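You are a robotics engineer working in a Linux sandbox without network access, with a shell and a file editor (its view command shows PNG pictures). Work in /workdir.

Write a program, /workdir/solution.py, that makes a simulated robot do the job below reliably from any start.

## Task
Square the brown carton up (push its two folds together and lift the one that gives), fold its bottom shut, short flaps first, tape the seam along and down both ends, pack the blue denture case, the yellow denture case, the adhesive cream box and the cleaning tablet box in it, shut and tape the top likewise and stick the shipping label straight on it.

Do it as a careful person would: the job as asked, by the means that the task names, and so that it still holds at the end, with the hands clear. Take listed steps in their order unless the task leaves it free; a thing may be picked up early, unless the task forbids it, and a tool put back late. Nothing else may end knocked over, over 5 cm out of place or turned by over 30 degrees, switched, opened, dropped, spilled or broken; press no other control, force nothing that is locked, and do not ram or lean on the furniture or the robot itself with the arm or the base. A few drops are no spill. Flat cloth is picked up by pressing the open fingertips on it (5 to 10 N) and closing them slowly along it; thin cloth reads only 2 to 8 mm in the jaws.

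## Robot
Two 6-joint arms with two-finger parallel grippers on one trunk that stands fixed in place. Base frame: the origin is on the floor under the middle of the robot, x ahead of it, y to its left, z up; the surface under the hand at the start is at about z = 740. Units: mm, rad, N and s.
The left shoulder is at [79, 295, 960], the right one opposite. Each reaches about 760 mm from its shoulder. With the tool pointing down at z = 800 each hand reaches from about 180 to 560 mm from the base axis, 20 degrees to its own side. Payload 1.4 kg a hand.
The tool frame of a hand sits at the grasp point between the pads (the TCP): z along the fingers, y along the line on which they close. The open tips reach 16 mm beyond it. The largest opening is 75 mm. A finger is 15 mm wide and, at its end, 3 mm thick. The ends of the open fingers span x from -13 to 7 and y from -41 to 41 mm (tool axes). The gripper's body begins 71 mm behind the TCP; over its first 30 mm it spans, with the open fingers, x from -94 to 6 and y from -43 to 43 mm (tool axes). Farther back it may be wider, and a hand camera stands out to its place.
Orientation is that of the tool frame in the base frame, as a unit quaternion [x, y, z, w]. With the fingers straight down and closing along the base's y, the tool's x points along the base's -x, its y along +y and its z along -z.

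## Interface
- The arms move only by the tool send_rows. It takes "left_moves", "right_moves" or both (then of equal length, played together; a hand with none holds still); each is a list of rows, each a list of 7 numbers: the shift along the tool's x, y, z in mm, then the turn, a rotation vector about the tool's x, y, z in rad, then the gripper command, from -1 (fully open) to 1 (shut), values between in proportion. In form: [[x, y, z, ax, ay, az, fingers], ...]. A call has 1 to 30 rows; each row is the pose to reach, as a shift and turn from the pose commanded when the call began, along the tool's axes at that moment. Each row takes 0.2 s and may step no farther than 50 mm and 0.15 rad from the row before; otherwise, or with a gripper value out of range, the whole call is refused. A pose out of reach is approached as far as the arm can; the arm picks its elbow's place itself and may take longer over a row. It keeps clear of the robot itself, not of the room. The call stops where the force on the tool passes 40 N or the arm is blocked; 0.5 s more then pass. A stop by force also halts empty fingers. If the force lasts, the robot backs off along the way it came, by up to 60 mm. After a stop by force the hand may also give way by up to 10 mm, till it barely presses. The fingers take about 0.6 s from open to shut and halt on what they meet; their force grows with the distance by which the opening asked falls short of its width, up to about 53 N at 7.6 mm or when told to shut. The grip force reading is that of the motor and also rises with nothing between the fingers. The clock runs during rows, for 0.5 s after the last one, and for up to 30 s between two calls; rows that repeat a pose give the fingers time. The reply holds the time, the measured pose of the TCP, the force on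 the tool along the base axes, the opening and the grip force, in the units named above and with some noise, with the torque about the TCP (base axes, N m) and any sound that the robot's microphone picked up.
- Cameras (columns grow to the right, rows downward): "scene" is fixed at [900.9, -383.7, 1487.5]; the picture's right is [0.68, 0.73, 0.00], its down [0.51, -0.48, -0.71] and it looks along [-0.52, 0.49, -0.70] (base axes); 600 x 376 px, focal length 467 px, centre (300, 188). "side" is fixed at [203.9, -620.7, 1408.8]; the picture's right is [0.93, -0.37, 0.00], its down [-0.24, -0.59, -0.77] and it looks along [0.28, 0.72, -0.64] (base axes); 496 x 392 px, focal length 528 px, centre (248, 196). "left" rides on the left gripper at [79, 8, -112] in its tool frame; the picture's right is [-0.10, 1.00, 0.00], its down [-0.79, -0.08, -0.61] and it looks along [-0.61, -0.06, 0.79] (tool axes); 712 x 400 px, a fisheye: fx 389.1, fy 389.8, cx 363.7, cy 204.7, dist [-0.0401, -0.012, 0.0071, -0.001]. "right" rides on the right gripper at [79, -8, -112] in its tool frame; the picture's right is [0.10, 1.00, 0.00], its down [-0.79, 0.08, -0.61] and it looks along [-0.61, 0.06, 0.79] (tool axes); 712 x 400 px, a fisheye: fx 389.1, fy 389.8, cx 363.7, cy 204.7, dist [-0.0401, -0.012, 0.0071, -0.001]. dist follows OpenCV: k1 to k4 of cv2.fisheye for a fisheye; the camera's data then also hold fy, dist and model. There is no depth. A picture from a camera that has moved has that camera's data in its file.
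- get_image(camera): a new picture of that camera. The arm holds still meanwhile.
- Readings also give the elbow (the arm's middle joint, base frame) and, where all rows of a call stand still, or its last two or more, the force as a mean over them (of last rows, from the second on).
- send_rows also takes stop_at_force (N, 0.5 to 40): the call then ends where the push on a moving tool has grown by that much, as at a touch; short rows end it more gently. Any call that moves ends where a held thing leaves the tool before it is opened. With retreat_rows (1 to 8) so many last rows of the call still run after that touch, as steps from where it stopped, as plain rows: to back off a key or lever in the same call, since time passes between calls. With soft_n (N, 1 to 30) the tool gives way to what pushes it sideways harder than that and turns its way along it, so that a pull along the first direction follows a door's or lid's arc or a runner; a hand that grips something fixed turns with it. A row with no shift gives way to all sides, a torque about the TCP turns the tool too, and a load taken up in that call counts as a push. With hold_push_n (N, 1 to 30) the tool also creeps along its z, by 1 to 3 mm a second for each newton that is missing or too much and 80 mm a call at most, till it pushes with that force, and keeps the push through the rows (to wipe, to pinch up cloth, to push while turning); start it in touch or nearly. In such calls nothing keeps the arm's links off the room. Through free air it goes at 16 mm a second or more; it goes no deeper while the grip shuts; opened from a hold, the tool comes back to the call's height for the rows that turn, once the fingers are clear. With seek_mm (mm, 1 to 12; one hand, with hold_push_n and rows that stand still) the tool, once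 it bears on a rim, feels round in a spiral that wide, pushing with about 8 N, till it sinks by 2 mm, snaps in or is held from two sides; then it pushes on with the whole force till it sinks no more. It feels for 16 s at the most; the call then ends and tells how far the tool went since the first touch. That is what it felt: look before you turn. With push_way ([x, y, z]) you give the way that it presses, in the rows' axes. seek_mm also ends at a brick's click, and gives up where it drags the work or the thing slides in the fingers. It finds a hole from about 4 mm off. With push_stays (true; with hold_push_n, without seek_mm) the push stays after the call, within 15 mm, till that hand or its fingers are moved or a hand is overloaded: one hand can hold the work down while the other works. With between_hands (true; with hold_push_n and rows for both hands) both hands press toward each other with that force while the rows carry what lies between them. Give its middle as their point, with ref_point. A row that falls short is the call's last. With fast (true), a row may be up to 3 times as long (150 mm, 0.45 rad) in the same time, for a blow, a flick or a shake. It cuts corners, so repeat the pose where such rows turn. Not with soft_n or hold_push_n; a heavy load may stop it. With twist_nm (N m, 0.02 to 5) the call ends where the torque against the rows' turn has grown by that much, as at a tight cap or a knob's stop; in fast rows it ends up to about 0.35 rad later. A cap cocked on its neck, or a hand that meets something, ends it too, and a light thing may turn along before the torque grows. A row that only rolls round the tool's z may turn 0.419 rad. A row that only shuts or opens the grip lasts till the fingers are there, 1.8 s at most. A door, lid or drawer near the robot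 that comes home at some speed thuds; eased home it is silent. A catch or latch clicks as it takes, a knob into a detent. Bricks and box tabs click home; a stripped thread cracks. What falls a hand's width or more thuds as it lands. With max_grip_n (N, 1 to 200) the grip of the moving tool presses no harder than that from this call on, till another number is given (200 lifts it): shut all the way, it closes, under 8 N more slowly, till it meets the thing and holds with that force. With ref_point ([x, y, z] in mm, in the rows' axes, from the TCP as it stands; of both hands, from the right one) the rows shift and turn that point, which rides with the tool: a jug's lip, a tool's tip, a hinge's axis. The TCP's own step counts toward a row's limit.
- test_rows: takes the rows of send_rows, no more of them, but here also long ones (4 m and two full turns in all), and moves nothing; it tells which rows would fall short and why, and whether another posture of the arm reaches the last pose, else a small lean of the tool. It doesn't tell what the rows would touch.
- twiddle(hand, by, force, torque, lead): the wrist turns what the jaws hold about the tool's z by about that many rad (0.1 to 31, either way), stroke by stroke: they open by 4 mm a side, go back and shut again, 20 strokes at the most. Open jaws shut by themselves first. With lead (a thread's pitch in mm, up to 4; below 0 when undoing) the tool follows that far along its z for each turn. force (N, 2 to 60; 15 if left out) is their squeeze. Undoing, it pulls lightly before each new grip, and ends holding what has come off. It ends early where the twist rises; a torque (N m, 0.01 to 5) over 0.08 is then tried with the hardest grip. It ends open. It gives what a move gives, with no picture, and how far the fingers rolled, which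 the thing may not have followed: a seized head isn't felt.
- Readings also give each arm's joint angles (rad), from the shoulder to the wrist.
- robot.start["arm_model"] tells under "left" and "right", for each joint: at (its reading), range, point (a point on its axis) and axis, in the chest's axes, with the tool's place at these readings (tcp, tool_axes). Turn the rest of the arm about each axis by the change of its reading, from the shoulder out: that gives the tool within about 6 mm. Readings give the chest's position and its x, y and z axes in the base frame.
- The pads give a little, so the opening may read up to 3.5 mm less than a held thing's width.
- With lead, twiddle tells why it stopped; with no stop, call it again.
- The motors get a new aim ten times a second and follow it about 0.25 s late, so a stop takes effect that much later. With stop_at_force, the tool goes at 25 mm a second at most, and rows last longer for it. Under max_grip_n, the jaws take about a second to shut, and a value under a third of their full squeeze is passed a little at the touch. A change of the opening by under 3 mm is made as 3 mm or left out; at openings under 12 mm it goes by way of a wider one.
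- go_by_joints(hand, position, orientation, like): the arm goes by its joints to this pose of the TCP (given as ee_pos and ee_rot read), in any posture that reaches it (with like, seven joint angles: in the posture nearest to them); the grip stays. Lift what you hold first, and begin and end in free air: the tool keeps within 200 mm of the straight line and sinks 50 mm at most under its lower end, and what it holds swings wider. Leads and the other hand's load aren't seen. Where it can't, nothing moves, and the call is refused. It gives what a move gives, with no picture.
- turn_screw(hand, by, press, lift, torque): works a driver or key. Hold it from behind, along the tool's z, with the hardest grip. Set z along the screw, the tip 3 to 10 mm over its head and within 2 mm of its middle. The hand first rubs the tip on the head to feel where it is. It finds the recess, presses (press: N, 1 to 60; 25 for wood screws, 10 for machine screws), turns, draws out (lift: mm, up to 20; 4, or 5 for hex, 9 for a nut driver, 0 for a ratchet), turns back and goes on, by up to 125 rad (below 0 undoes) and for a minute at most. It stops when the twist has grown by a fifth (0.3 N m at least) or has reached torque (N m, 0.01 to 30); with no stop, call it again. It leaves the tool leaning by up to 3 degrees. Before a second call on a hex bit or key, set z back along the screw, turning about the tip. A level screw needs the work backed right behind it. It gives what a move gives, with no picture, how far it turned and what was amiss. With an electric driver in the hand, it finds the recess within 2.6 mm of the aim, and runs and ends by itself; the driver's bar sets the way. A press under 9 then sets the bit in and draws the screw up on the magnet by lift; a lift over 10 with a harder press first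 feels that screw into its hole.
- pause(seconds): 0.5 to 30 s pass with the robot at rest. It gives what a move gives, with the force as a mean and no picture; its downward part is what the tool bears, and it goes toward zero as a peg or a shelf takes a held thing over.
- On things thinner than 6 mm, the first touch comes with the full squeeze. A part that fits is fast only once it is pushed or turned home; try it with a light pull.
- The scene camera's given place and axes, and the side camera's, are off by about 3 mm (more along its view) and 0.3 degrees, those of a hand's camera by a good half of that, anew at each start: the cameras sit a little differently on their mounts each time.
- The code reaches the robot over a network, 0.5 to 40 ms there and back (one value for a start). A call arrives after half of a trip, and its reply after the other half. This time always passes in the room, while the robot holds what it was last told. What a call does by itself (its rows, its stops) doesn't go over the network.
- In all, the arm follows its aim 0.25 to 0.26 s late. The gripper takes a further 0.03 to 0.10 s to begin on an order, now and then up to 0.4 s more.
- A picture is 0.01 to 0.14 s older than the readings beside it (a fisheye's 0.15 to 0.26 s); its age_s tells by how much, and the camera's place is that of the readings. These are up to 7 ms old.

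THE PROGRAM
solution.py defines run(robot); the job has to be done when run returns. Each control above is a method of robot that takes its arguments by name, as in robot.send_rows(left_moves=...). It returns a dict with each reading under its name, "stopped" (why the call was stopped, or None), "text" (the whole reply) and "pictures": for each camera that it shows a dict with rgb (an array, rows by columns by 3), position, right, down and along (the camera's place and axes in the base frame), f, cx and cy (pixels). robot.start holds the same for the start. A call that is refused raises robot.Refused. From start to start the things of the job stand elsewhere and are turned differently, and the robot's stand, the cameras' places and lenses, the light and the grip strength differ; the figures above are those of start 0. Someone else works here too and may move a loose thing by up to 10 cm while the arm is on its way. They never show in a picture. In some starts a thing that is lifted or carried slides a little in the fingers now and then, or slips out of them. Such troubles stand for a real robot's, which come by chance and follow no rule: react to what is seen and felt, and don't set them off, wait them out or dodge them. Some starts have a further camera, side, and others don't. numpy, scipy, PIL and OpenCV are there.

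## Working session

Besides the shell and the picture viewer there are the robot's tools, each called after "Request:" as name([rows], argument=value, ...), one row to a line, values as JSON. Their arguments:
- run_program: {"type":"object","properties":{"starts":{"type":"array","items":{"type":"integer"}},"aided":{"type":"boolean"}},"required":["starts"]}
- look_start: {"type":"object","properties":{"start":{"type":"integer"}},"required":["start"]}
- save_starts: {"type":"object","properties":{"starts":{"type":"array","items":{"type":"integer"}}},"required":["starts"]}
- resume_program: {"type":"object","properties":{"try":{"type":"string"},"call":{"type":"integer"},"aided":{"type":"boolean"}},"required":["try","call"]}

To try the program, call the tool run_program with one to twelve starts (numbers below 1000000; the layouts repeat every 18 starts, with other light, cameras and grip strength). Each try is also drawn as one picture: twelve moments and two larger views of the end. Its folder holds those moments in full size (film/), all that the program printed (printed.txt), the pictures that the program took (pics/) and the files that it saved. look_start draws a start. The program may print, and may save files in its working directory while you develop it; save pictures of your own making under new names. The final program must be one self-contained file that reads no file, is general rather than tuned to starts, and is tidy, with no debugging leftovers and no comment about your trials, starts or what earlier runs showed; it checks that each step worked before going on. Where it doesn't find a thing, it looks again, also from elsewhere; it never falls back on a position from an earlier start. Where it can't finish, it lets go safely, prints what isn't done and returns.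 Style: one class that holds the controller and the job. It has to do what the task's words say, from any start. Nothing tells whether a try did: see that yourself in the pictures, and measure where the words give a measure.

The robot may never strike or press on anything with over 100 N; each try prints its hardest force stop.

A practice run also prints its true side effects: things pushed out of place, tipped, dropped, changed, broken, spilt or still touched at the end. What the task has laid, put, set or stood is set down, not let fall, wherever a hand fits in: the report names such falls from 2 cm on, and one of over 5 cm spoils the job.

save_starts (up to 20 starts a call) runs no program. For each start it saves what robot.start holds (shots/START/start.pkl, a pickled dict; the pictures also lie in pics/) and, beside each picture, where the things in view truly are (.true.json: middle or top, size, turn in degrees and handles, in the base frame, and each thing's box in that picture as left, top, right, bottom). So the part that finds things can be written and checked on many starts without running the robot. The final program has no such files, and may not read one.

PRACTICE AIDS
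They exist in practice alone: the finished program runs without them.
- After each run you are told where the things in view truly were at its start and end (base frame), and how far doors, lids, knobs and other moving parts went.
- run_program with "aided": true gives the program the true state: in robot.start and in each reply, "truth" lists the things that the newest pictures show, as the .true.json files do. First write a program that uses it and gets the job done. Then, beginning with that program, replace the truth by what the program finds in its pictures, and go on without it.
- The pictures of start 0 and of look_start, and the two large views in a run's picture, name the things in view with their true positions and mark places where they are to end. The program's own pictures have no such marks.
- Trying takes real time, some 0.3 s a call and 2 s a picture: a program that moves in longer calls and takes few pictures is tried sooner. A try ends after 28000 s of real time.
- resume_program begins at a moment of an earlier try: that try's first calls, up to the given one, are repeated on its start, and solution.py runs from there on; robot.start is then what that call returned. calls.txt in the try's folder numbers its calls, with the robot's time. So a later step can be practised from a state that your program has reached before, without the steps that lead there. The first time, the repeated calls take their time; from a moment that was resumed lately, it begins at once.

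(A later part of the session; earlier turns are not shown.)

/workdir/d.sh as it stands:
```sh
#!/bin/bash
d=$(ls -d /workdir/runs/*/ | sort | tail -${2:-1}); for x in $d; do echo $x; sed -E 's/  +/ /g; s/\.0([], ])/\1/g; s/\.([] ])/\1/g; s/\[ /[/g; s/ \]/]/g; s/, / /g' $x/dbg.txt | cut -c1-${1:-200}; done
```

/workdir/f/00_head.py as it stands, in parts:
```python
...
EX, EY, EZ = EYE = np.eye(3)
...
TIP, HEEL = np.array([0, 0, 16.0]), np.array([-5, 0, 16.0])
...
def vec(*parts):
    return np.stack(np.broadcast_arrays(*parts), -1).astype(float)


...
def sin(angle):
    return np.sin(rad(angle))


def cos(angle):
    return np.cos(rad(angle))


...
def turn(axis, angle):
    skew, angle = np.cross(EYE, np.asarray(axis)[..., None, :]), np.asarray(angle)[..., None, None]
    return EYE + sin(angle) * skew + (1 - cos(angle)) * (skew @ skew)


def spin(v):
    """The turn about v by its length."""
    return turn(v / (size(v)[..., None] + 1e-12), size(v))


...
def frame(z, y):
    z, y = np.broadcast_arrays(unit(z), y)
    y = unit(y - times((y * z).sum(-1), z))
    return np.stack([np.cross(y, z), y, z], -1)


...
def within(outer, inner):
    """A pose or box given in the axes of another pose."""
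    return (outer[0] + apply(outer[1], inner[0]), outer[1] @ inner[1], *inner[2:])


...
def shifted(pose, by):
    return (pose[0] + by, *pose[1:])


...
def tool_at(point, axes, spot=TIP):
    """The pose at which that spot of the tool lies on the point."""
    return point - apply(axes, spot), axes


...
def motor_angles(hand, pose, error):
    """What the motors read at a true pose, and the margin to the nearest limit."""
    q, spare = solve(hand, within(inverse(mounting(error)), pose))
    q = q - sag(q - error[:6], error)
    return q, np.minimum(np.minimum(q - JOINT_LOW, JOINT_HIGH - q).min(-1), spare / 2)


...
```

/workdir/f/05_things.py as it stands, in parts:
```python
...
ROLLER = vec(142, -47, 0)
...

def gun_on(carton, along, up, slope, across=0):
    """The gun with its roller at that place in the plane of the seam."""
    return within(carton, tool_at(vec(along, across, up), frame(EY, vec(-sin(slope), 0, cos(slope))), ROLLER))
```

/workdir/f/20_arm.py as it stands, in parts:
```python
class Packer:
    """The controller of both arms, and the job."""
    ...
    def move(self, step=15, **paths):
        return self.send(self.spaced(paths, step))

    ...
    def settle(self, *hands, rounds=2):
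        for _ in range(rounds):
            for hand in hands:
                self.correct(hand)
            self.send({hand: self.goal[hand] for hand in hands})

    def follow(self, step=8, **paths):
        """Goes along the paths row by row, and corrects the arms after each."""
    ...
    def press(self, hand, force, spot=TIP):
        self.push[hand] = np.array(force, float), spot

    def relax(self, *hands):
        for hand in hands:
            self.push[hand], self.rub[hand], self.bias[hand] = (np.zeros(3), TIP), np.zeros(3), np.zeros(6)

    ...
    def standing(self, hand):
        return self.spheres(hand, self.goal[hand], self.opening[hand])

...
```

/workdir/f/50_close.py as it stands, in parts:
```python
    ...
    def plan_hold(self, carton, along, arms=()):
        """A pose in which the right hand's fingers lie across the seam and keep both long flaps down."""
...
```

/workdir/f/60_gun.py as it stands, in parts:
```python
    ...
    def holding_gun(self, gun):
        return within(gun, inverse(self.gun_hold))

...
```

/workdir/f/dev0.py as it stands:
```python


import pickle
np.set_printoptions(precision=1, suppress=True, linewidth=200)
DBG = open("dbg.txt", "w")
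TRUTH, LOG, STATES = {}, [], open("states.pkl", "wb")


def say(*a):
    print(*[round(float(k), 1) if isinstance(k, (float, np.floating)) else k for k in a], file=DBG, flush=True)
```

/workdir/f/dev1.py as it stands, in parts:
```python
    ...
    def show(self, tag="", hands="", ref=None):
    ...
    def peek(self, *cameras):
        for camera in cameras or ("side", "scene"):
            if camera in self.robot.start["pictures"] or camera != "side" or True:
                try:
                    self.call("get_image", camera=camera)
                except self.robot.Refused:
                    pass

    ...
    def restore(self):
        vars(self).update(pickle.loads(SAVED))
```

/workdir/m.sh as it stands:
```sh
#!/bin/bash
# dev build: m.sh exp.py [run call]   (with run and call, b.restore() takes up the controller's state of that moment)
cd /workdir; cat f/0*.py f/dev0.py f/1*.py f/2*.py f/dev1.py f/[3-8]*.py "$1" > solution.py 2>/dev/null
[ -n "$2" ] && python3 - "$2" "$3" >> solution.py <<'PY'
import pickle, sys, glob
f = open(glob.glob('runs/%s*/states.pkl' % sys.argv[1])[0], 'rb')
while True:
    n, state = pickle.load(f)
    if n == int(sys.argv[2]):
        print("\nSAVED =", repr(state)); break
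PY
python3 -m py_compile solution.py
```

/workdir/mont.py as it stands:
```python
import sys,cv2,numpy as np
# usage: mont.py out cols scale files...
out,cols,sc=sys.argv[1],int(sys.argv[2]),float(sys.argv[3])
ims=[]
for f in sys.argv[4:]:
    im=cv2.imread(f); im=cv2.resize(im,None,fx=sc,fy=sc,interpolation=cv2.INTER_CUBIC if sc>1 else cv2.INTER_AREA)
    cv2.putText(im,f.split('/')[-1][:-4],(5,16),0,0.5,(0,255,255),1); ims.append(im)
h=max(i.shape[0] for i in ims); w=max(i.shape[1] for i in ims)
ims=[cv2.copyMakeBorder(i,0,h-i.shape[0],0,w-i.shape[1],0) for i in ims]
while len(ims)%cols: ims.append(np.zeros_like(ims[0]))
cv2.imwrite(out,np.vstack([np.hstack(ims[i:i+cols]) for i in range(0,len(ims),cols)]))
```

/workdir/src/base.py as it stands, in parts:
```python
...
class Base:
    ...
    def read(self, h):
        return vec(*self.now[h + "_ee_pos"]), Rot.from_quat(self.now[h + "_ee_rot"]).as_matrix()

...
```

Request:
resume_program(try="049_start5", call=256, aided=true)

```text
start 5: the program ran to its end; ended at 389 s after 26 calls; force stops 0; side effects: pk carton front bottom is still touched; pk gun is still touched; pk carton back bottom is still touched; picture: runs/051_start5/film.png
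truly, at the start (base frame, mm): blue denture case middle [568.0, 219.0, 758.0], turned -82.0 degrees; brown carton inside top [348.0, 178.0, 813.0], turned -86.0 degrees; yellow denture case middle [569.0, 84.0, 758.0], turned 11.0 degrees; adhesive cream box middle [366.0, -171.0, 752.0], turned 144.0 degrees; cleaning tablet box middle [573.0, -31.0, 757.0], turned -102.0 degrees; shipping label middle [530.0, -160.0, 815.0], turned -86.0 degrees; brown carton left bottom flap middle [308.0, 200.0, 748.0], turned to 0.0 degrees (shut 90.0, open 0.0); brown carton left wall middle [388.0, 206.0, 748.0], turned to 2.0 degrees (shut 90.0, open 0.0); brown carton front bottom flap middle [306.0, 175.0, 742.0], turned to 0.0 degrees (shut 90.0, open 0.0); brown carton left top flap middle [468.0, 211.0, 748.0], turned to 0.0 degrees (shut 90.0, open 0.0); brown carton front top flap middle [474.0, 187.0, 742.0], turned to 0.0 degrees (shut 90.0, open 0.0); brown carton back bottom flap middle [316.0, 35.0, 751.0], turned to 0.0 degrees (shut 90.0, open 0.0); brown carton back wall middle [400.0, 41.0, 751.0], turned to 178.0 degrees (shut 90.0, open 0.0); red tape gun middle [418.0, 395.0, 769.0], turned 9.0 degrees; brown carton right bottom flap middle [322.0, 10.0, 744.0], turned to -0.0 degrees (shut 90.0, open 0.0); brown carton right wall middle [402.0, 16.0, 744.0], turned to 2.0 degrees (shut 90.0, open 0.0)
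truly, at the end (base frame, mm): brown carton middle [352.0, 82.0, 859.0], turned -147.0 degrees; blue denture case middle [568.0, 218.0, 758.0], turned -82.0 degrees; brown carton inside top [392.0, 21.0, 899.0], turned -147.0 degrees; yellow denture case middle [569.0, 84.0, 758.0], turned 11.0 degrees; adhesive cream box middle [366.0, -171.0, 752.0], turned 144.0 degrees; cleaning tablet box middle [573.0, -31.0, 757.0], turned -102.0 degrees; shipping label middle [530.0, -160.0, 815.0], turned -86.0 degrees; brown carton left bottom flap middle [440.0, 54.0, 901.0], turned to 90.0 degrees (shut 90.0, open 0.0); brown carton front bottom flap middle [372.0, 51.0, 906.0], turned to 90.3 degrees (shut 90.0, open 0.0); red tape gun middle [285.0, -46.0, 1051.0], turned -145.0 degrees; brown carton back bottom flap middle [406.0, -13.0, 907.0], turned to 84.8 degrees (shut 90.0, open 0.0); brown carton left wall middle [470.0, 72.0, 857.0], turned to 87.3 degrees (shut 90.0, open 0.0); brown carton right bottom flap middle [338.0, -15.0, 901.0], turned to 90.0 degrees (shut 90.0, open 0.0); brown carton back wall middle [424.0, -42.0, 855.0], turned to 92.7 degrees (shut 90.0, open 0.0); brown carton left top flap middle [469.0, 74.0, 777.0], turned to 0.2 degrees (shut 90.0, open 0.0); brown carton right wall middle [307.0, -32.0, 857.0], turned to 87.3 degrees (shut 90.0, open 0.0)
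truly, parts that move: brown carton left bottom flap turns from 90 (shut) to 0 (open) degrees: 0 at the start, 0 to 90 on the way, 90 at the end; brown carton left wall turns from 90 (shut) to 0 (open) degrees: 2 at the start, 2 to 87.3 on the way, 87.3 at the end; brown carton front bottom flap turns from 90 (shut) to 0 (open) degrees: 0 at the start, 0 to 90.3 on the way, 90.3 at the end; brown carton left top flap turns from 90 (shut) to 0 (open) degrees: 0 at the start, 0 to 0.2 on the way, 0.2 at the end; brown carton front top flap turns from 90 (shut) to 0 (open) degrees: 0 at the start, 0 to 0 on the way, 0 at the end; brown carton back bottom flap turns from 90 (shut) to 0 (open) degrees: 0 at the start, 0 to 84.8 on the way, 84.8 at the end; brown carton back wall turns from 90 (shut) to 0 (open) degrees: 178 at the start, 92.7 to 178 on the way, 92.7 at the end; brown carton right bottom flap turns from 90 (shut) to 0 (open) degrees: -0 at the start, -0 to 90 on the way, 90 at the end
```

```bash
cd /workdir; ./d.sh 260 | tail -30; cat > p.sh <<'E'
#!/bin/bash
# p.sh n cols scale : montage of the last n pictures of the latest run
d=$(ls -d /workdir/runs/*/ | sort | tail -1); python3 /workdir/mont.py /workdir/v/a.png ${2:-3} ${3:-0.9} $(ls $d/pics/*${4}.png | sort -V | tail -$1)
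E
chmod +x p.sh; ./p.sh 2 2 1.5
```

```text
/workdir/runs/051_start5/
bias [-2 8.4 4.8 2.7 0.1 0.8]
259 near bbf=84 Fbf=90 lbf=90 lw=87 rbf=90 [391 21 899] -147 t91 |l [-115.6 0.1 -9.6] e [-1.6 0.1 0.4] 0.1 F [0 1.4 -0.2]
260 touch 2 bbf=84 Fbf=90 lbf=90 lw=87 rbf=90 [391 21 899] -147 t91 |l [-110.6 0 -9.3] e [-2.6 0 0.7] 0.7 F [2.1 3.6 1.4]
265 up bbf=84 Fbf=90 lbf=90 lw=87 rbf=90 [391 21 899] -147 t91 |l [-109.8 -1.6 15.6] e [-1.8 -1.6 0.6] 1.1 F [1.9 0.1 -1.3]
TEXT 267 heard: rip
270 touch 3 bbf=84 Fbf=90 lbf=90 lw=87 rbf=90 [392 21 899] -147 t91 |l [-109.9 -3.6 -4.2] e [-1.9 -3.6 5.8] 1.5 F [2.8 0.8 -1.4]
TEXT 272 heard: snap
275 up bbf=84 Fbf=90 lbf=90 lw=87 rbf=90 [392 21 899] -147 t91 |l [-108.7 -0.1 16.6] e [-0.7 -0.1 1.6] 1 F [2.4 -4.2 -4]
280 up bbf=84 Fbf=90 lbf=90 lw=87 rbf=90 [392 21 899] -147 t91 |l [-109 -0.6 41.2] e [-1 -0.6 1.2] 1 F [2.6 -2.7 -3.1]
[0.3 -0.4 0.4]
```

View /workdir/v/a.png

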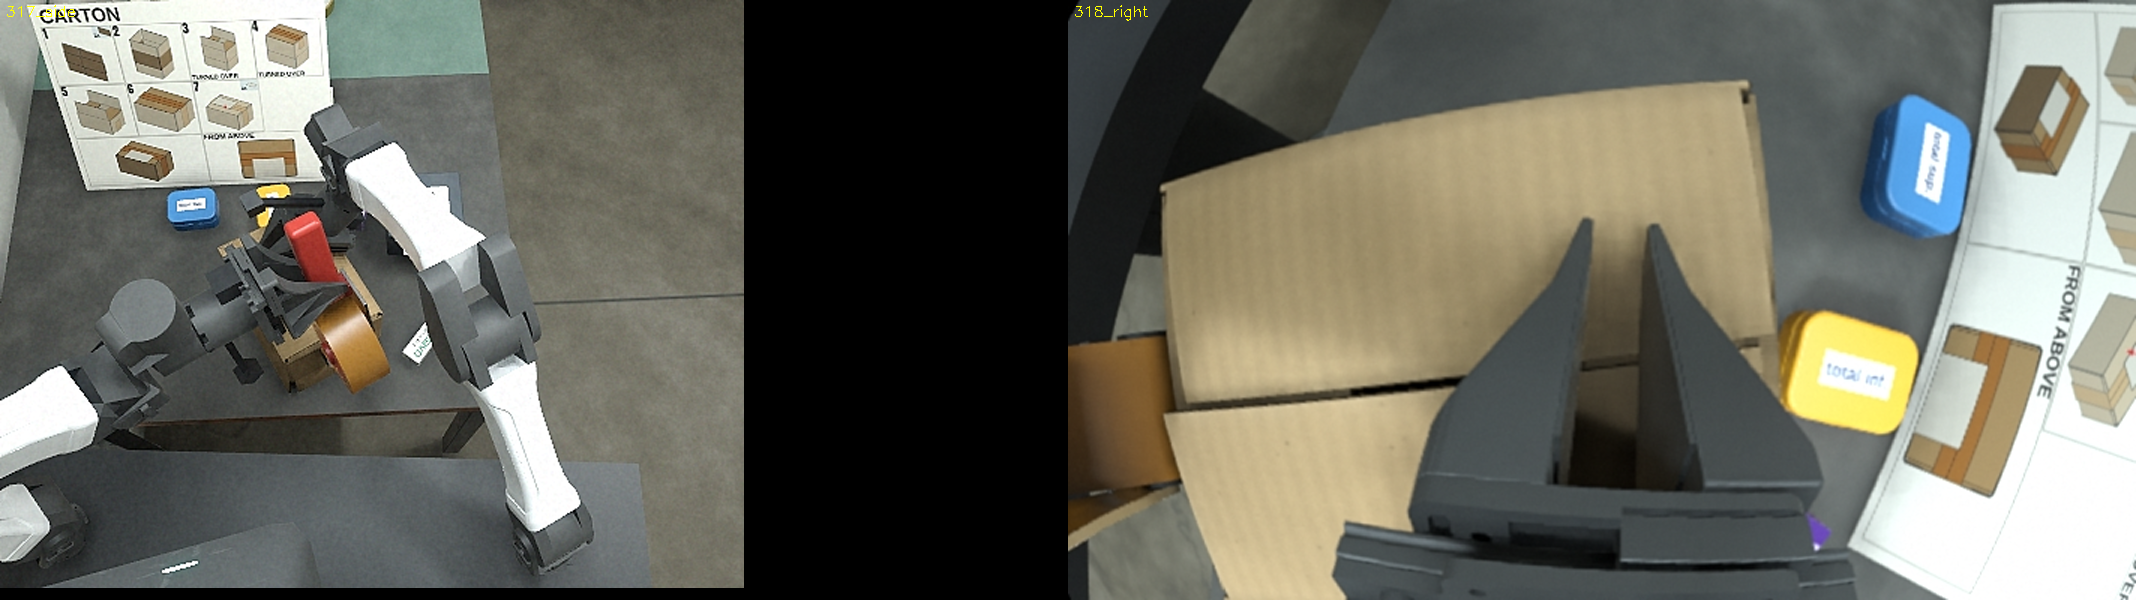

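```bash
cd /workdir; cat > x4.py <<'E'


def run(robot):
    b = Packer(robot); b.restore()
    carton = vec(388.2, 20.2, 859), turn(EZ, 33)
    X = carton[1][:, 0]
    spot = within(b.gun_hold, (ROLLER, EYE))[0]
    def go(along, up, slope, force, tag, pic=(), across=0):
        b.press("left", force, spot)
        if not np.any(force): b.rub["left"] *= 0
        b.follow(8 if np.any(force) else 25, left=b.holding_gun(gun_on(carton, along, up, slope, across)))
        b.show(tag, "l", carton)
        if pic: b.peek(*pic)
    def look(up, across=0):
        go(-130, up, 75, 0 * X, "off", across=across)
        go(-130, 90, 75, 0 * X, "off")
        go(-45, 90, 70, 0 * X, "off", ["side", "right"])
        go(-130, 90, 75, 0 * X, "off")
    look(40)
    go(-116, -10, 75, 0 * X, "near", across=40)
    go(-108, -10, 75, 5 * X, "touch", across=40)
    for up in (0, 10, 20, 30, 40): go(-108, up, 75, 5 * X, "up", across=40)
    look(40, 40)
E
./m.sh x4.py 051 280
```

```text
(no output)
```

Request:
resume_program(try="051_start5", call=280, aided=true)

```text
start 5: the program ran to its end; ended at 422 s after 48 calls; force stops 0; side effects: pk carton front bottom is still touched; pk gun is still touched; pk carton back bottom is still touched; picture: runs/052_start5/film.png
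truly, at the start (base frame, mm): blue denture case middle [568.0, 219.0, 758.0], turned -82.0 degrees; brown carton inside top [348.0, 178.0, 813.0], turned -86.0 degrees; yellow denture case middle [569.0, 84.0, 758.0], turned 11.0 degrees; adhesive cream box middle [366.0, -171.0, 752.0], turned 144.0 degrees; cleaning tablet box middle [573.0, -31.0, 757.0], turned -102.0 degrees; shipping label middle [530.0, -160.0, 815.0], turned -86.0 degrees; brown carton left bottom flap middle [308.0, 200.0, 748.0], turned to 0.0 degrees (shut 90.0, open 0.0); brown carton left wall middle [388.0, 206.0, 748.0], turned to 2.0 degrees (shut 90.0, open 0.0); brown carton front bottom flap middle [306.0, 175.0, 742.0], turned to 0.0 degrees (shut 90.0, open 0.0); brown carton left top flap middle [468.0, 211.0, 748.0], turned to 0.0 degrees (shut 90.0, open 0.0); brown carton front top flap middle [474.0, 187.0, 742.0], turned to 0.0 degrees (shut 90.0, open 0.0); brown carton back bottom flap middle [316.0, 35.0, 751.0], turned to 0.0 degrees (shut 90.0, open 0.0); brown carton back wall middle [400.0, 41.0, 751.0], turned to 178.0 degrees (shut 90.0, open 0.0); red tape gun middle [418.0, 395.0, 769.0], turned 9.0 degrees; brown carton right bottom flap middle [322.0, 10.0, 744.0], turned to -0.0 degrees (shut 90.0, open 0.0); brown carton right wall middle [402.0, 16.0, 744.0], turned to 2.0 degrees (shut 90.0, open 0.0)
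truly, at the end (base frame, mm): brown carton middle [353.0, 83.0, 859.0], turned -148.0 degrees; blue denture case middle [568.0, 218.0, 758.0], turned -82.0 degrees; brown carton inside top [393.0, 21.0, 899.0], turned -148.0 degrees; yellow denture case middle [569.0, 84.0, 758.0], turned 11.0 degrees; adhesive cream box middle [366.0, -171.0, 752.0], turned 144.0 degrees; cleaning tablet box middle [573.0, -31.0, 757.0], turned -102.0 degrees; shipping label middle [530.0, -160.0, 815.0], turned -86.0 degrees; brown carton left bottom flap middle [441.0, 54.0, 901.0], turned to 90.0 degrees (shut 90.0, open 0.0); brown carton front bottom flap middle [373.0, 52.0, 906.0], turned to 90.3 degrees (shut 90.0, open 0.0); red tape gun middle [270.0, -59.0, 1101.0], turned -146.0 degrees; brown carton back bottom flap middle [407.0, -13.0, 907.0], turned to 84.8 degrees (shut 90.0, open 0.0); brown carton left wall middle [471.0, 72.0, 857.0], turned to 87.2 degrees (shut 90.0, open 0.0); brown carton right bottom flap middle [339.0, -15.0, 901.0], turned to 90.0 degrees (shut 90.0, open 0.0); brown carton back wall middle [425.0, -42.0, 855.0], turned to 92.8 degrees (shut 90.0, open 0.0); brown carton left top flap middle [470.0, 74.0, 777.0], turned to 0.6 degrees (shut 90.0, open 0.0); brown carton right wall middle [307.0, -31.0, 857.0], turned to 87.2 degrees (shut 90.0, open 0.0)
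truly, parts that move: brown carton left bottom flap turns from 90 (shut) to 0 (open) degrees: 0 at the start, 0 to 90 on the way, 90 at the end; brown carton left wall turns from 90 (shut) to 0 (open) degrees: 2 at the start, 2 to 87.3 on the way, 87.2 at the end; brown carton front bottom flap turns from 90 (shut) to 0 (open) degrees: 0 at the start, 0 to 90.3 on the way, 90.3 at the end; brown carton left top flap turns from 90 (shut) to 0 (open) degrees: 0 at the start, 0 to 0.6 on the way, 0.6 at the end; brown carton front top flap turns from 90 (shut) to 0 (open) degrees: 0 at the start, 0 to 0 on the way, 0 at the end; brown carton back bottom flap turns from 90 (shut) to 0 (open) degrees: 0 at the start, 0 to 84.8 on the way, 84.8 at the end; brown carton back wall turns from 90 (shut) to 0 (open) degrees: 178 at the start, 92.7 to 178 on the way, 92.8 at the end; brown carton right bottom flap turns from 90 (shut) to 0 (open) degrees: -0 at the start, -0 to 90 on the way, 90 at the end
```

```bash
cd /workdir; ./d.sh 260 | tail -30; cat > z.py <<'E'
# z.py x0 y0 x1 y1 scale cols files...
import sys
from PIL import Image
b=tuple(map(int,sys.argv[1:5])); k=float(sys.argv[5]); c=int(sys.argv[6]); fs=sys.argv[7:]
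w,h=int((b[2]-b[0])*k),int((b[3]-b[1])*k)
o=Image.new('RGB',(w*min(c,len(fs)),h*-(-len(fs)//c)))
for i,f in enumerate(fs): o.paste(Image.open(f).crop(b).resize((w,h),Image.LANCZOS),(w*(i%c),h*(i//c)))
o.save('/workdir/v/a.png')
E
python3 z.py 120 90 320 280 3.5 2 $(ls runs/052*/pics/*side.png | tail -2)
```

```text
/workdir/runs/052_start5/
281 off bbf=84 Fbf=90 lbf=90 lw=87 rbf=90 [392 21 899] -147 t91 |l [-129.4 -4.2 41.5] e [0.6 -4.2 1.5] 0.7 F [0.2 2.3 -0.1]
284 off bbf=84 Fbf=90 lbf=90 lw=87 rbf=90 [392 21 899] -147 t91 |l [-129.8 0.6 88.5] e [0.2 0.6 -1.5] 0.3 F [0.2 1 -1]
289 off bbf=84 Fbf=90 lbf=90 lw=87 rbf=90 [392 21 899] -147 t91 |l [-44.7 -0.9 90.4] e [0.3 -0.9 0.4] 0.4 F [0.1 1 -1.1]
296 off bbf=84 Fbf=90 lbf=90 lw=87 rbf=90 [392 21 899] -147 t91 |l [-130.2 0.2 90.7] e [-0.2 0.2 0.7] 0.2 F [-0.2 -2.2 -2.8]
301 near bbf=84 Fbf=90 lbf=90 lw=87 rbf=90 [392 21 899] -147 t91 |l [-118.1 42.4 -12.2] e [-2.1 2.4 -2.2] 0.7 F [-0.5 -4 -4]
302 touch bbf=84 Fbf=90 lbf=90 lw=87 rbf=90 [392 21 899] -148 t92 |l [-105.9 41.8 -11.4] e [2.1 1.8 -1.4] 1.4 F [3.8 -5.1 -4.8]
304 up bbf=84 Fbf=90 lbf=90 lw=87 rbf=90 [392 21 899] -148 t92 |l [-104.9 42.2 -3.8] e [3.1 2.2 -3.8] 1.4 F [3.7 -2.8 -2.8]
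306 up bbf=84 Fbf=90 lbf=90 lw=87 rbf=90 [392 21 899] -148 t91 |l [-104.9 40.7 11.3] e [3.1 0.7 1.3] 1 F [3.4 -7.4 -6.2]
308 up bbf=84 Fbf=90 lbf=90 lw=87 rbf=90 [392 21 899] -148 t91 |l [-105 38.7 20.7] e [3 -1.3 0.7] 1.2 F [3.7 -3.5 -3.5]
310 up bbf=84 Fbf=90 lbf=90 lw=87 rbf=90 [393 21 899] -148 t91 |l [-104.8 39.3 31.2] e [3.2 -0.7 1.2] 1.2 F [3.7 -2.8 -3.1]
312 up bbf=84 Fbf=90 lbf=90 lw=87 rbf=90 [393 21 899] -148 t92 |l [-105.3 38.9 39.6] e [2.7 -1.1 -0.4] 1.1 F [3.9 -0.8 -1.7]
313 off bbf=84 Fbf=90 lbf=90 lw=87 rbf=90 [393 21 899] -148 t91 |l [-129 35.1 44.4] e [1 -4.9 4.4] 1.1 F [-0.4 -3.1 -3.8]
316 off bbf=84 Fbf=90 lbf=90 lw=87 rbf=90 [393 21 899] -148 t92 |l [-130.5 -1.5 87.5] e [-0.5 -1.5 -2.5] 0.1 F [0.2 2.7 0.4]
321 off bbf=84 Fbf=90 lbf=90 lw=87 rbf=90 [393 21 899] -148 t92 |l [-46.1 -1.5 90.1] e [-1.1 -1.5 0.1] 0.1 F [-0.1 -0.1 -1.6]
328 off bbf=84 Fbf=90 lbf=90 lw=87 rbf=90 [393 21 899] -148 t92 |l [-129.8 -1.9 92] e [0.2 -1.9 2] 0.4 F [-0.1 -1.7 -2.9]
```

View /workdir/v/a.png

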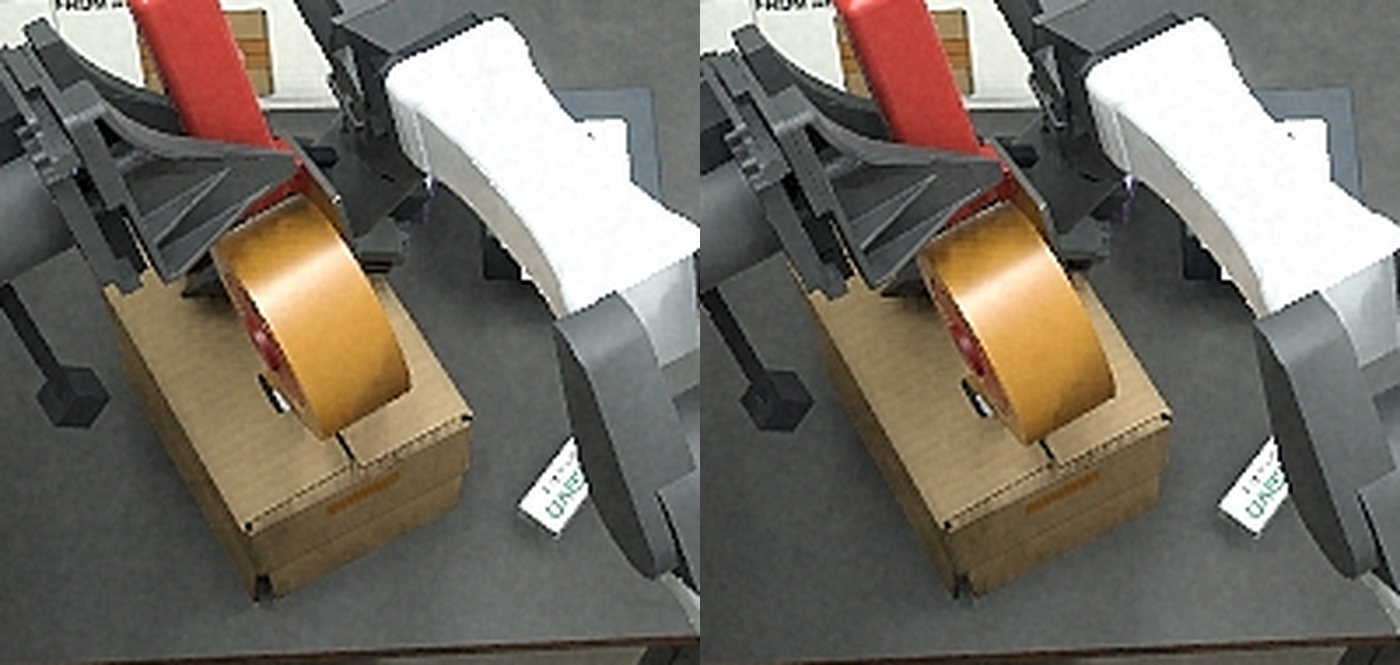

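```bash
cd /workdir; python3 - <<'E'
s=open('f/05_things.py').read()
s=s.replace('''def gun_on(carton, along, up, slope, across=0):
    """The gun with its roller at that place in the plane of the seam."""
    return within(carton, tool_at(vec(along, across, up), frame(EY, vec(-sin(slope), 0, cos(slope))), ROLLER))''','''def gun_on(carton, along, up, slope, across=0, yaw=0, tilt=0):
    """The gun with its roller at that place in the plane of the seam."""
    return within(carton, tool_at(vec(along, across, up), spin(vec(tilt, 0, yaw)) @ frame(EY, vec(-sin(slope), 0, cos(slope))), ROLLER))''')
open('f/05_things.py','w').write(s)
E
cat > x4.py <<'E'


def run(robot):
    b = Packer(robot); b.restore()
    carton = vec(388.2, 20.2, 859), turn(EZ, 33)
    X = carton[1][:, 0]
    spot = within(b.gun_hold, (ROLLER, EYE))[0]
    def go(along, up, slope, force, tag, pic=(), **k):
        b.press("left", force, spot)
        if not np.any(force): b.rub["left"] *= 0
        b.follow(8 if np.any(force) else 25, left=b.holding_gun(gun_on(carton, along, up, slope, **k)))
        b.show(tag, "l", carton); g = TRUTH["red tape gun"]; say("     ", b.rub["left"] @ carton[1], g["yaw"], g["tilt"])
        if pic: b.peek(*pic)
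    go(-116, -5, 75, 0 * X, "near", yaw=-5)
    go(-108, -5, 75, 3 * X, "touch", yaw=-5)
    b.settle("left", rounds=1)
    for up in (10, 25, 40): go(-108, up, 75, 3 * X, "up", yaw=-5)
    go(-108, 48, 75, 3 * X, "up48", ["right"], yaw=-5)
    go(-104, 58, 75, 2 * X - 2 * EZ, "edge", yaw=-3)
    go(-95, 62, 75, - 4 * EZ, "top", ["right", "side"])
    go(-70, 62, 75, - 5 * EZ, "top")
    go(-45, 62, 75, - 5 * EZ, "top", ["right", "side"])
E
./m.sh x4.py 049 256
```

```text
(no output)
```

Request:
resume_program(try="049_start5", call=256, aided=true)

```text
start 5: the program ran to its end; ended at 391 s after 29 calls; force stops 0; side effects: pk carton front bottom is still touched; pk gun is still touched; pk carton back bottom is still touched; picture: runs/053_start5/film.png
truly, at the start (base frame, mm): blue denture case middle [568.0, 219.0, 758.0], turned -82.0 degrees; brown carton inside top [348.0, 178.0, 813.0], turned -86.0 degrees; yellow denture case middle [569.0, 84.0, 758.0], turned 11.0 degrees; adhesive cream box middle [366.0, -171.0, 752.0], turned 144.0 degrees; cleaning tablet box middle [573.0, -31.0, 757.0], turned -102.0 degrees; shipping label middle [530.0, -160.0, 815.0], turned -86.0 degrees; brown carton left bottom flap middle [308.0, 200.0, 748.0], turned to 0.0 degrees (shut 90.0, open 0.0); brown carton left wall middle [388.0, 206.0, 748.0], turned to 2.0 degrees (shut 90.0, open 0.0); brown carton front bottom flap middle [306.0, 175.0, 742.0], turned to 0.0 degrees (shut 90.0, open 0.0); brown carton left top flap middle [468.0, 211.0, 748.0], turned to 0.0 degrees (shut 90.0, open 0.0); brown carton front top flap middle [474.0, 187.0, 742.0], turned to 0.0 degrees (shut 90.0, open 0.0); brown carton back bottom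 flap middle [316.0, 35.0, 751.0], turned to 0.0 degrees (shut 90.0, open 0.0); brown carton back wall middle [400.0, 41.0, 751.0], turned to 178.0 degrees (shut 90.0, open 0.0); red tape gun middle [418.0, 395.0, 769.0], turned 9.0 degrees; brown carton right bottom flap middle [322.0, 10.0, 744.0], turned to -0.0 degrees (shut 90.0, open 0.0); brown carton right wall middle [402.0, 16.0, 744.0], turned to 2.0 degrees (shut 90.0, open 0.0)
truly, at the end (base frame, mm): brown carton middle [373.0, 82.0, 859.0], turned -144.0 degrees; blue denture case middle [568.0, 218.0, 758.0], turned -82.0 degrees; yellow denture case middle [569.0, 84.0, 758.0], turned 11.0 degrees; adhesive cream box middle [366.0, -171.0, 752.0], turned 144.0 degrees; cleaning tablet box middle [573.0, -31.0, 757.0], turned -102.0 degrees; shipping label middle [530.0, -160.0, 815.0], turned -86.0 degrees; brown carton left bottom flap middle [469.0, 60.0, 902.0], turned to 90.0 degrees (shut 90.0, open 0.0); brown carton front bottom flap middle [395.0, 53.0, 906.0], turned to 90.3 degrees (shut 90.0, open 0.0); red tape gun middle [369.0, -2.0, 1075.0], turned -129.0 degrees; brown carton back bottom flap middle [442.0, -2.0, 909.0], turned to 84.6 degrees (shut 90.0, open 0.0); brown carton left wall middle [496.0, 83.0, 858.0], turned to 92.6 degrees (shut 90.0, open 0.0); brown carton right bottom flap middle [368.0, -9.0, 902.0], turned to 90.0 degrees (shut 90.0, open 0.0); brown carton back wall middle [463.0, -30.0, 857.0], turned to 87.4 degrees (shut 90.0, open 0.0); brown carton right wall middle [340.0, -31.0, 858.0], turned to 92.6 degrees (shut 90.0, open 0.0); brown carton left top flap middle [495.0, 83.0, 778.0], turned to 1.0 degrees (shut 90.0, open 0.0); brown carton front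 top flap middle [371.0, 85.0, 775.0], turned to -2.8 degrees (shut 90.0, open 0.0)
truly, parts that move: brown carton left bottom flap turns from 90 (shut) to 0 (open) degrees: 0 at the start, 0 to 90 on the way, 90 at the end; brown carton left wall turns from 90 (shut) to 0 (open) degrees: 2 at the start, 2 to 92.6 on the way, 92.6 at the end; brown carton front bottom flap turns from 90 (shut) to 0 (open) degrees: 0 at the start, 0 to 90.3 on the way, 90.3 at the end; brown carton left top flap turns from 90 (shut) to 0 (open) degrees: 0 at the start, 0 to 3.3 on the way, 1 at the end; brown carton front top flap turns from 90 (shut) to 0 (open) degrees: 0 at the start, -5 to 0 on the way, -2.8 at the end; brown carton back bottom flap turns from 90 (shut) to 0 (open) degrees: 0 at the start, 0 to 85.2 on the way, 84.6 at the end; brown carton back wall turns from 90 (shut) to 0 (open) degrees: 178 at the start, 87.4 to 178 on the way, 87.4 at the end; brown carton right bottom flap turns from 90 (shut) to 0 (open) degrees: -0 at the start, -0 to 90 on the way, 90 at the end
```

```bash
cd /workdir; ./d.sh 260 | tail -30 | sed 's/lbf.*rbf=90//';  python3 z.py 120 90 320 280 3.5 2 $(ls runs/053*/pics/*side.png | tail -2)
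```

```text
/workdir/runs/053_start5/
257 near bbf=84 Fbf=90  [391 21 899] -147 t91 |l [-116.3 0.1 -5.7] e [-0.3 0.1 -0.7] 0.3 F [-0.3 -0.4 -1.7]
 [0 0 0] -152 90
259 touch bbf=84 Fbf=90  [391 21 899] -147 t91 |l [-109.4 0.4 -7.6] e [-1.4 0.4 -2.6] 0.3 F [3 2.9 0.7]
 [0 2.1 1.9] -152 90
262 up bbf=84 Fbf=90  [391 21 899] -147 t91 |l [-109.3 1.7 11.5] e [-1.3 1.7 1.5] 0.4 F [2 -2.4 -3]
 [0 0.5 0.9] -151 91
264 up bbf=84 Fbf=90  [391 21 899] -147 t91 |l [-109.4 1 26.2] e [-1.4 1 1.2] 0.3 F [2.3 -1.6 -2.1]
 [-0 -0.3 0.5] -151 91
266 up bbf=84 Fbf=90  [391 21 899] -147 t91 |l [-109.4 -0.4 41.8] e [-1.4 -0.4 1.8] 0.4 F [2.4 -1.6 -2]
 [0 0.3 0.9] -150 91
268 up48 bbf=84 Fbf=90  [391 21 899] -147 t91 |l [-105.6 -4.6 52.6] e [2.4 -4.6 4.6] 1.5 F [2.4 1.3 -0.9]
 [0 1.7 1.2] -146 92
271 edge bbf=84 Fbf=90  [391 21 899] -147 t91 |l [-108 14 39] e [-4 14 -19] 3.6 F [2.6 1 -0.5]
 [1 -0.6 1] -162 87
273 top bbf=84 Fbf=90  [391 21 899] -147 t91 |l [-108 18.8 36.5] e [-13 18.8 -25.5] 5.4 F [1.9 -1.9 -3.1]
 [1.9 -4.3 0] -164 85
279 top bbf=84 Fbf=90 Ftf=-5  t92 |l [-89.9 6.4 45.3] e [-19.9 6.4 -16.7] 4.1 F [7.3 0.5 0.7]
 [6.7 -8.5 0] -156 87
TEXT 280 heard: rip
283 top bbf=84 Fbf=90 Ftf=-2  t91 |l [3.8 -10.9 68.2] e [48.8 -10.9 6.2] 9.3 F [1.1 0.4 -2.3]
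 [2.6 -5.3 0] -129 92
```

View /workdir/v/a.png

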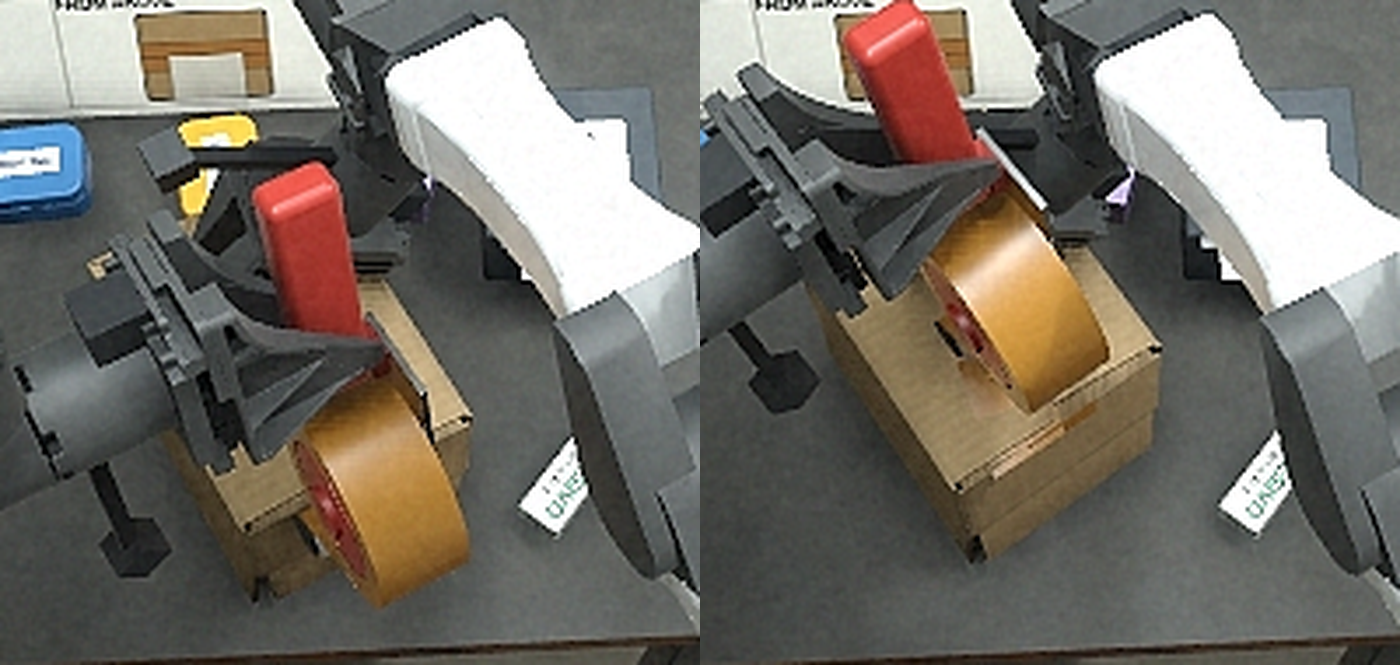

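```bash
cd /workdir; cat > x4h.py <<'E'


def setup(robot, carton):
    b = Packer(robot); b.restore()
    spot = within(b.gun_hold, (ROLLER, EYE))[0]
    def go(along, up, slope, force, tag="", pic=(), step=None, **k):
        b.press("left", carton[1] @ vec(force[0], 0, force[1]), spot)
        if not np.any(force): b.rub["left"] *= 0
        pose = b.holding_gun(gun_on(carton, along, up, slope, **k))
        q, m = motor_angles("left", pose, b.error["left"])
        if m < 3: say("LIMIT", q, m); raise SystemExit
        b.follow(step or (8 if np.any(force) else 25), left=pose)
        if tag: b.show(tag, "l", carton)
        if pic: b.peek(*pic)
    return b, go


def heard(word):
    return open("dbg.txt").read().count("heard: " + word)
E
cat x4h.py - > x4.py <<'E'


def run(robot):
    carton = vec(388.2, 20.2, 859), turn(EZ, 33)
    b, go = setup(robot, carton)
    for slope, f in ((88, 2), (88, 3), (98, 3), (75, 4.5), (75, 6), (75, 7.5)):
        go(-118, 5, slope, (0, 0), yaw=-4)
        go(-109, 5, slope, (f, 0), yaw=-4)
        b.settle("left", rounds=1)
        go(-109, 30, slope, (f, 0), "up %s %s" % (slope, f), yaw=-4)
        if heard("rip"): break
        go(-118, 30, slope, (0, 0), yaw=-4)
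    go(-109, 44, slope, (f, 0), "up", yaw=-4)
    go(-112, 46, slope, (0, 0), "free", yaw=-4)
    go(-110, 66, slope, (0, 0), "free", step=8)
    go(-88, 68, slope, (0, 0), "free", ["side", "right"], step=8)
    go(-88, 62, slope, (0, -5), "top")
    go(-45, 62, 75, (0, -5), "top", ["side", "right"])
    say(b.rub["left"] @ carton[1])
E
./m.sh x4.py 049 256
```

```text
(no output)
```

Request:
resume_program(try="049_start5", call=256, aided=true)

```text
start 5: the program ran to its end; ended at 403 s after 44 calls; force stops 0; side effects: pk carton front bottom is still touched; pk gun is still touched; picture: runs/054_start5/film.png
truly, at the start (base frame, mm): blue denture case middle [568.0, 219.0, 758.0], turned -82.0 degrees; brown carton inside top [348.0, 178.0, 813.0], turned -86.0 degrees; yellow denture case middle [569.0, 84.0, 758.0], turned 11.0 degrees; adhesive cream box middle [366.0, -171.0, 752.0], turned 144.0 degrees; cleaning tablet box middle [573.0, -31.0, 757.0], turned -102.0 degrees; shipping label middle [530.0, -160.0, 815.0], turned -86.0 degrees; brown carton left bottom flap middle [308.0, 200.0, 748.0], turned to 0.0 degrees (shut 90.0, open 0.0); brown carton left wall middle [388.0, 206.0, 748.0], turned to 2.0 degrees (shut 90.0, open 0.0); brown carton front bottom flap middle [306.0, 175.0, 742.0], turned to 0.0 degrees (shut 90.0, open 0.0); brown carton left top flap middle [468.0, 211.0, 748.0], turned to 0.0 degrees (shut 90.0, open 0.0); brown carton front top flap middle [474.0, 187.0, 742.0], turned to 0.0 degrees (shut 90.0, open 0.0); brown carton back bottom flap middle [316.0, 35.0, 751.0], turned to 0.0 degrees (shut 90.0, open 0.0); brown carton back wall middle [400.0, 41.0, 751.0], turned to 178.0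 degrees (shut 90.0, open 0.0); red tape gun middle [418.0, 395.0, 769.0], turned 9.0 degrees; brown carton right bottom flap middle [322.0, 10.0, 744.0], turned to -0.0 degrees (shut 90.0, open 0.0); brown carton right wall middle [402.0, 16.0, 744.0], turned to 2.0 degrees (shut 90.0, open 0.0)
truly, at the end (base frame, mm): brown carton middle [352.0, 83.0, 859.0], turned -147.0 degrees; blue denture case middle [568.0, 218.0, 758.0], turned -82.0 degrees; brown carton inside top [391.0, 21.0, 899.0], turned -147.0 degrees; yellow denture case middle [569.0, 84.0, 758.0], turned 11.0 degrees; adhesive cream box middle [366.0, -171.0, 752.0], turned 144.0 degrees; cleaning tablet box middle [573.0, -31.0, 757.0], turned -102.0 degrees; shipping label middle [530.0, -160.0, 815.0], turned -86.0 degrees; brown carton left bottom flap middle [440.0, 54.0, 901.0], turned to 90.0 degrees (shut 90.0, open 0.0); brown carton front bottom flap middle [372.0, 51.0, 906.0], turned to 90.3 degrees (shut 90.0, open 0.0); red tape gun middle [342.0, -12.0, 1068.0], turned -148.0 degrees; brown carton left wall middle [470.0, 72.0, 857.0], turned to 87.3 degrees (shut 90.0, open 0.0); brown carton back bottom flap middle [406.0, -13.0, 904.0], turned to 90.2 degrees (shut 90.0, open 0.0); brown carton right bottom flap middle [338.0, -15.0, 901.0], turned to 90.0 degrees (shut 90.0, open 0.0); brown carton back wall middle [424.0, -42.0, 855.0], turned to 92.7 degrees (shut 90.0, open 0.0); brown carton left top flap middle [469.0, 74.0, 777.0], turned to 0.1 degrees (shut 90.0, open 0.0); brown carton right wall middle [307.0, -32.0, 857.0], turned to 87.3 degrees (shut 90.0, open 0.0)
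truly, parts that move: brown carton left bottom flap turns from 90 (shut) to 0 (open) degrees: 0 at the start, 0 to 90 on the way, 90 at the end; brown carton left wall turns from 90 (shut) to 0 (open) degrees: 2 at the start, 2 to 87.3 on the way, 87.3 at the end; brown carton front bottom flap turns from 90 (shut) to 0 (open) degrees: 0 at the start, 0 to 90.3 on the way, 90.3 at the end; brown carton left top flap turns from 90 (shut) to 0 (open) degrees: 0 at the start, 0 to 0.1 on the way, 0.1 at the end; brown carton front top flap turns from 90 (shut) to 0 (open) degrees: 0 at the start, 0 to 0 on the way, 0 at the end; brown carton back bottom flap turns from 90 (shut) to 0 (open) degrees: 0 at the start, 0 to 90.3 on the way, 90.2 at the end; brown carton back wall turns from 90 (shut) to 0 (open) degrees: 178 at the start, 92.7 to 178 on the way, 92.7 at the end; brown carton right bottom flap turns from 90 (shut) to 0 (open) degrees: -0 at the start, -0 to 90 on the way, 90 at the end
```

```bash
cd /workdir; ./d.sh 260 | tail -30 | sed 's/lbf.*rbf=90//';  python3 z.py 120 90 320 280 3 2 $(ls runs/054*/pics/*side.png | tail -2)
```

```text
/workdir/runs/054_start5/
265 up 88 2 bbf=84 Fbf=90  [391 21 899] -147 t91 |l [-108.7 -0.3 30.6] e [0.3 -0.3 0.6] 0.8 F [1.6 -1 -1.8]
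TEXT 269 heard: rip
275 up 88 3 bbf=84 Fbf=90  [391 21 899] -147 t91 |l [-107.8 -0.1 29.8] e [1.2 -0.1 -0.2] 0.5 F [2.8 -0.6 -1.4]
TEXT 277 heard: rip
277 up bbf=84 Fbf=90  [391 21 899] -147 t91 |l [-105.1 -2.8 50.2] e [3.9 -2.8 6.2] 1.4 F [2.5 -1.7 -2.4]
278 free bbf=84 Fbf=90  [391 21 899] -147 t91 |l [-112.3 -1.5 48.3] e [-0.3 -1.5 2.3] 1 F [0.1 -2.4 -3.6]
281 free bbf=84 Fbf=90  [391 21 899] -147 t91 |l [-109.8 1.3 64.7] e [0.2 1.3 -1.3] 0.5 F [0 -1 -2.2]
284 free bbf=84 Fbf=90  [391 21 899] -147 t91 |l [-86.9 1.9 66.4] e [1.1 1.9 -1.6] 0.4 F [0 -1.7 -2.3]
TEXT 287 heard: rip
287 top bbf=90 Fbf=90  [391 21 899] -147 t91 |l [-90.7 2.6 58.4] e [-2.7 2.6 -3.6] 1.1 F [0.1 -0.4 -5.7]
TEXT 291 heard: rip
TEXT 295 heard: rip
TEXT 298 heard: rip
298 top bbf=90 Fbf=90  [391 21 899] -147 t91 |l [-44.5 0.4 58.2] e [0.5 0.4 -3.8] 0.6 F [0.4 0.2 -5.4]
[0.5 -0.6 0]
```

View /workdir/v/a.png

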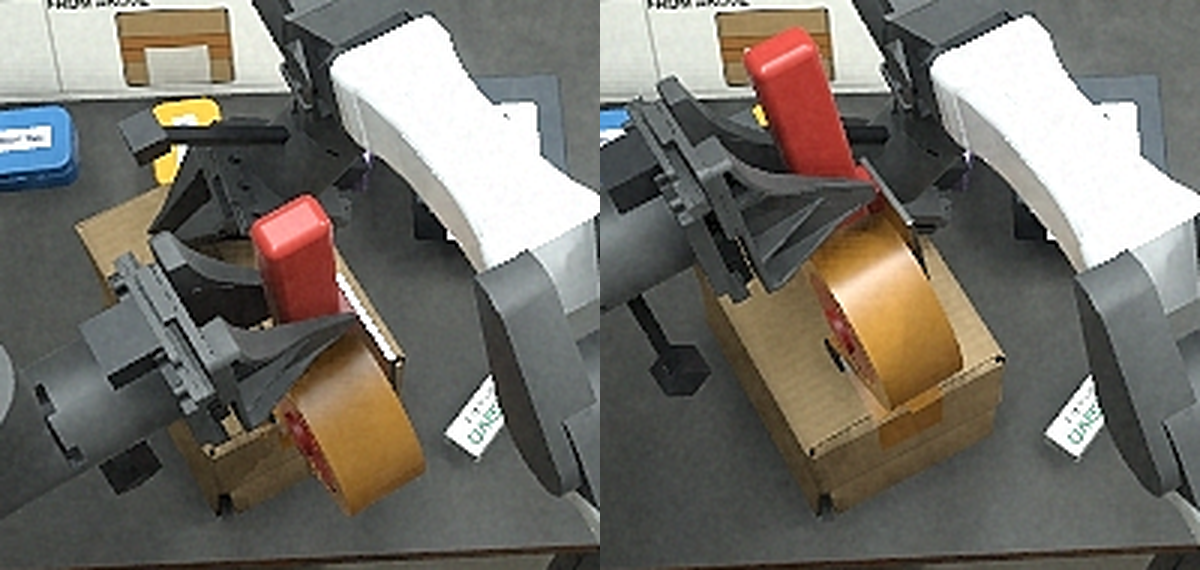

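```bash
cd /workdir
cat x4h.py - > x4.py <<'E'


def run(robot):
    carton = vec(388.2, 20.2, 859), turn(EZ, 33)
    b, go = setup(robot, carton)
    b.relax("right")
    b.move(right=shifted(b.goal["right"], 30 * EZ)); b.show("lifted", "l", carton); b.peek("right")
    b.move(25, right=shifted(b.goal["right"], 10 * EZ - 90 * carton[1][:, 1]))
    for along in (-15, 15, 45, 75, 88):
        go(along, 62, np.interp(along, (-45, 75), (75, 42)), (0, -6), "top", step=12)
    b.peek("side", "right", "scene")
    hold = b.plan_hold(carton, -15, [b.standing("left")])
    b.move(25, right=hold(80, 40, 38))
    b.follow(20, right=hold(vec(14, 14), vec(25, 3), 38))
    b.press("right", -10 * EZ, HEEL); b.settle("right"); b.show("hold", "lr", carton)
    go(97, 66, 42, (0, 0), "free", step=8)
    go(116, 62, 40, (0, 0), "free", step=8)
    go(116, 38, 38, (0, 0), "free", ["right", "scene"], step=8)
    go(109, 38, 38, (-4, 0), "wall", yaw=-3)
    go(109, 20, 38, (-4, 0), "wall", yaw=-3)
    go(109, 0, 38, (-4, 0), "wall", ["right", "scene"], yaw=-3)
    for s in (45, 52, 59, 66):
        go(109, 0, s, (-4, 0), "tip %d" % s, yaw=-3)
        if heard("snap"): break
    b.peek("scene")
E
./m.sh x4.py 054 298
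```

```text
(no output)
```

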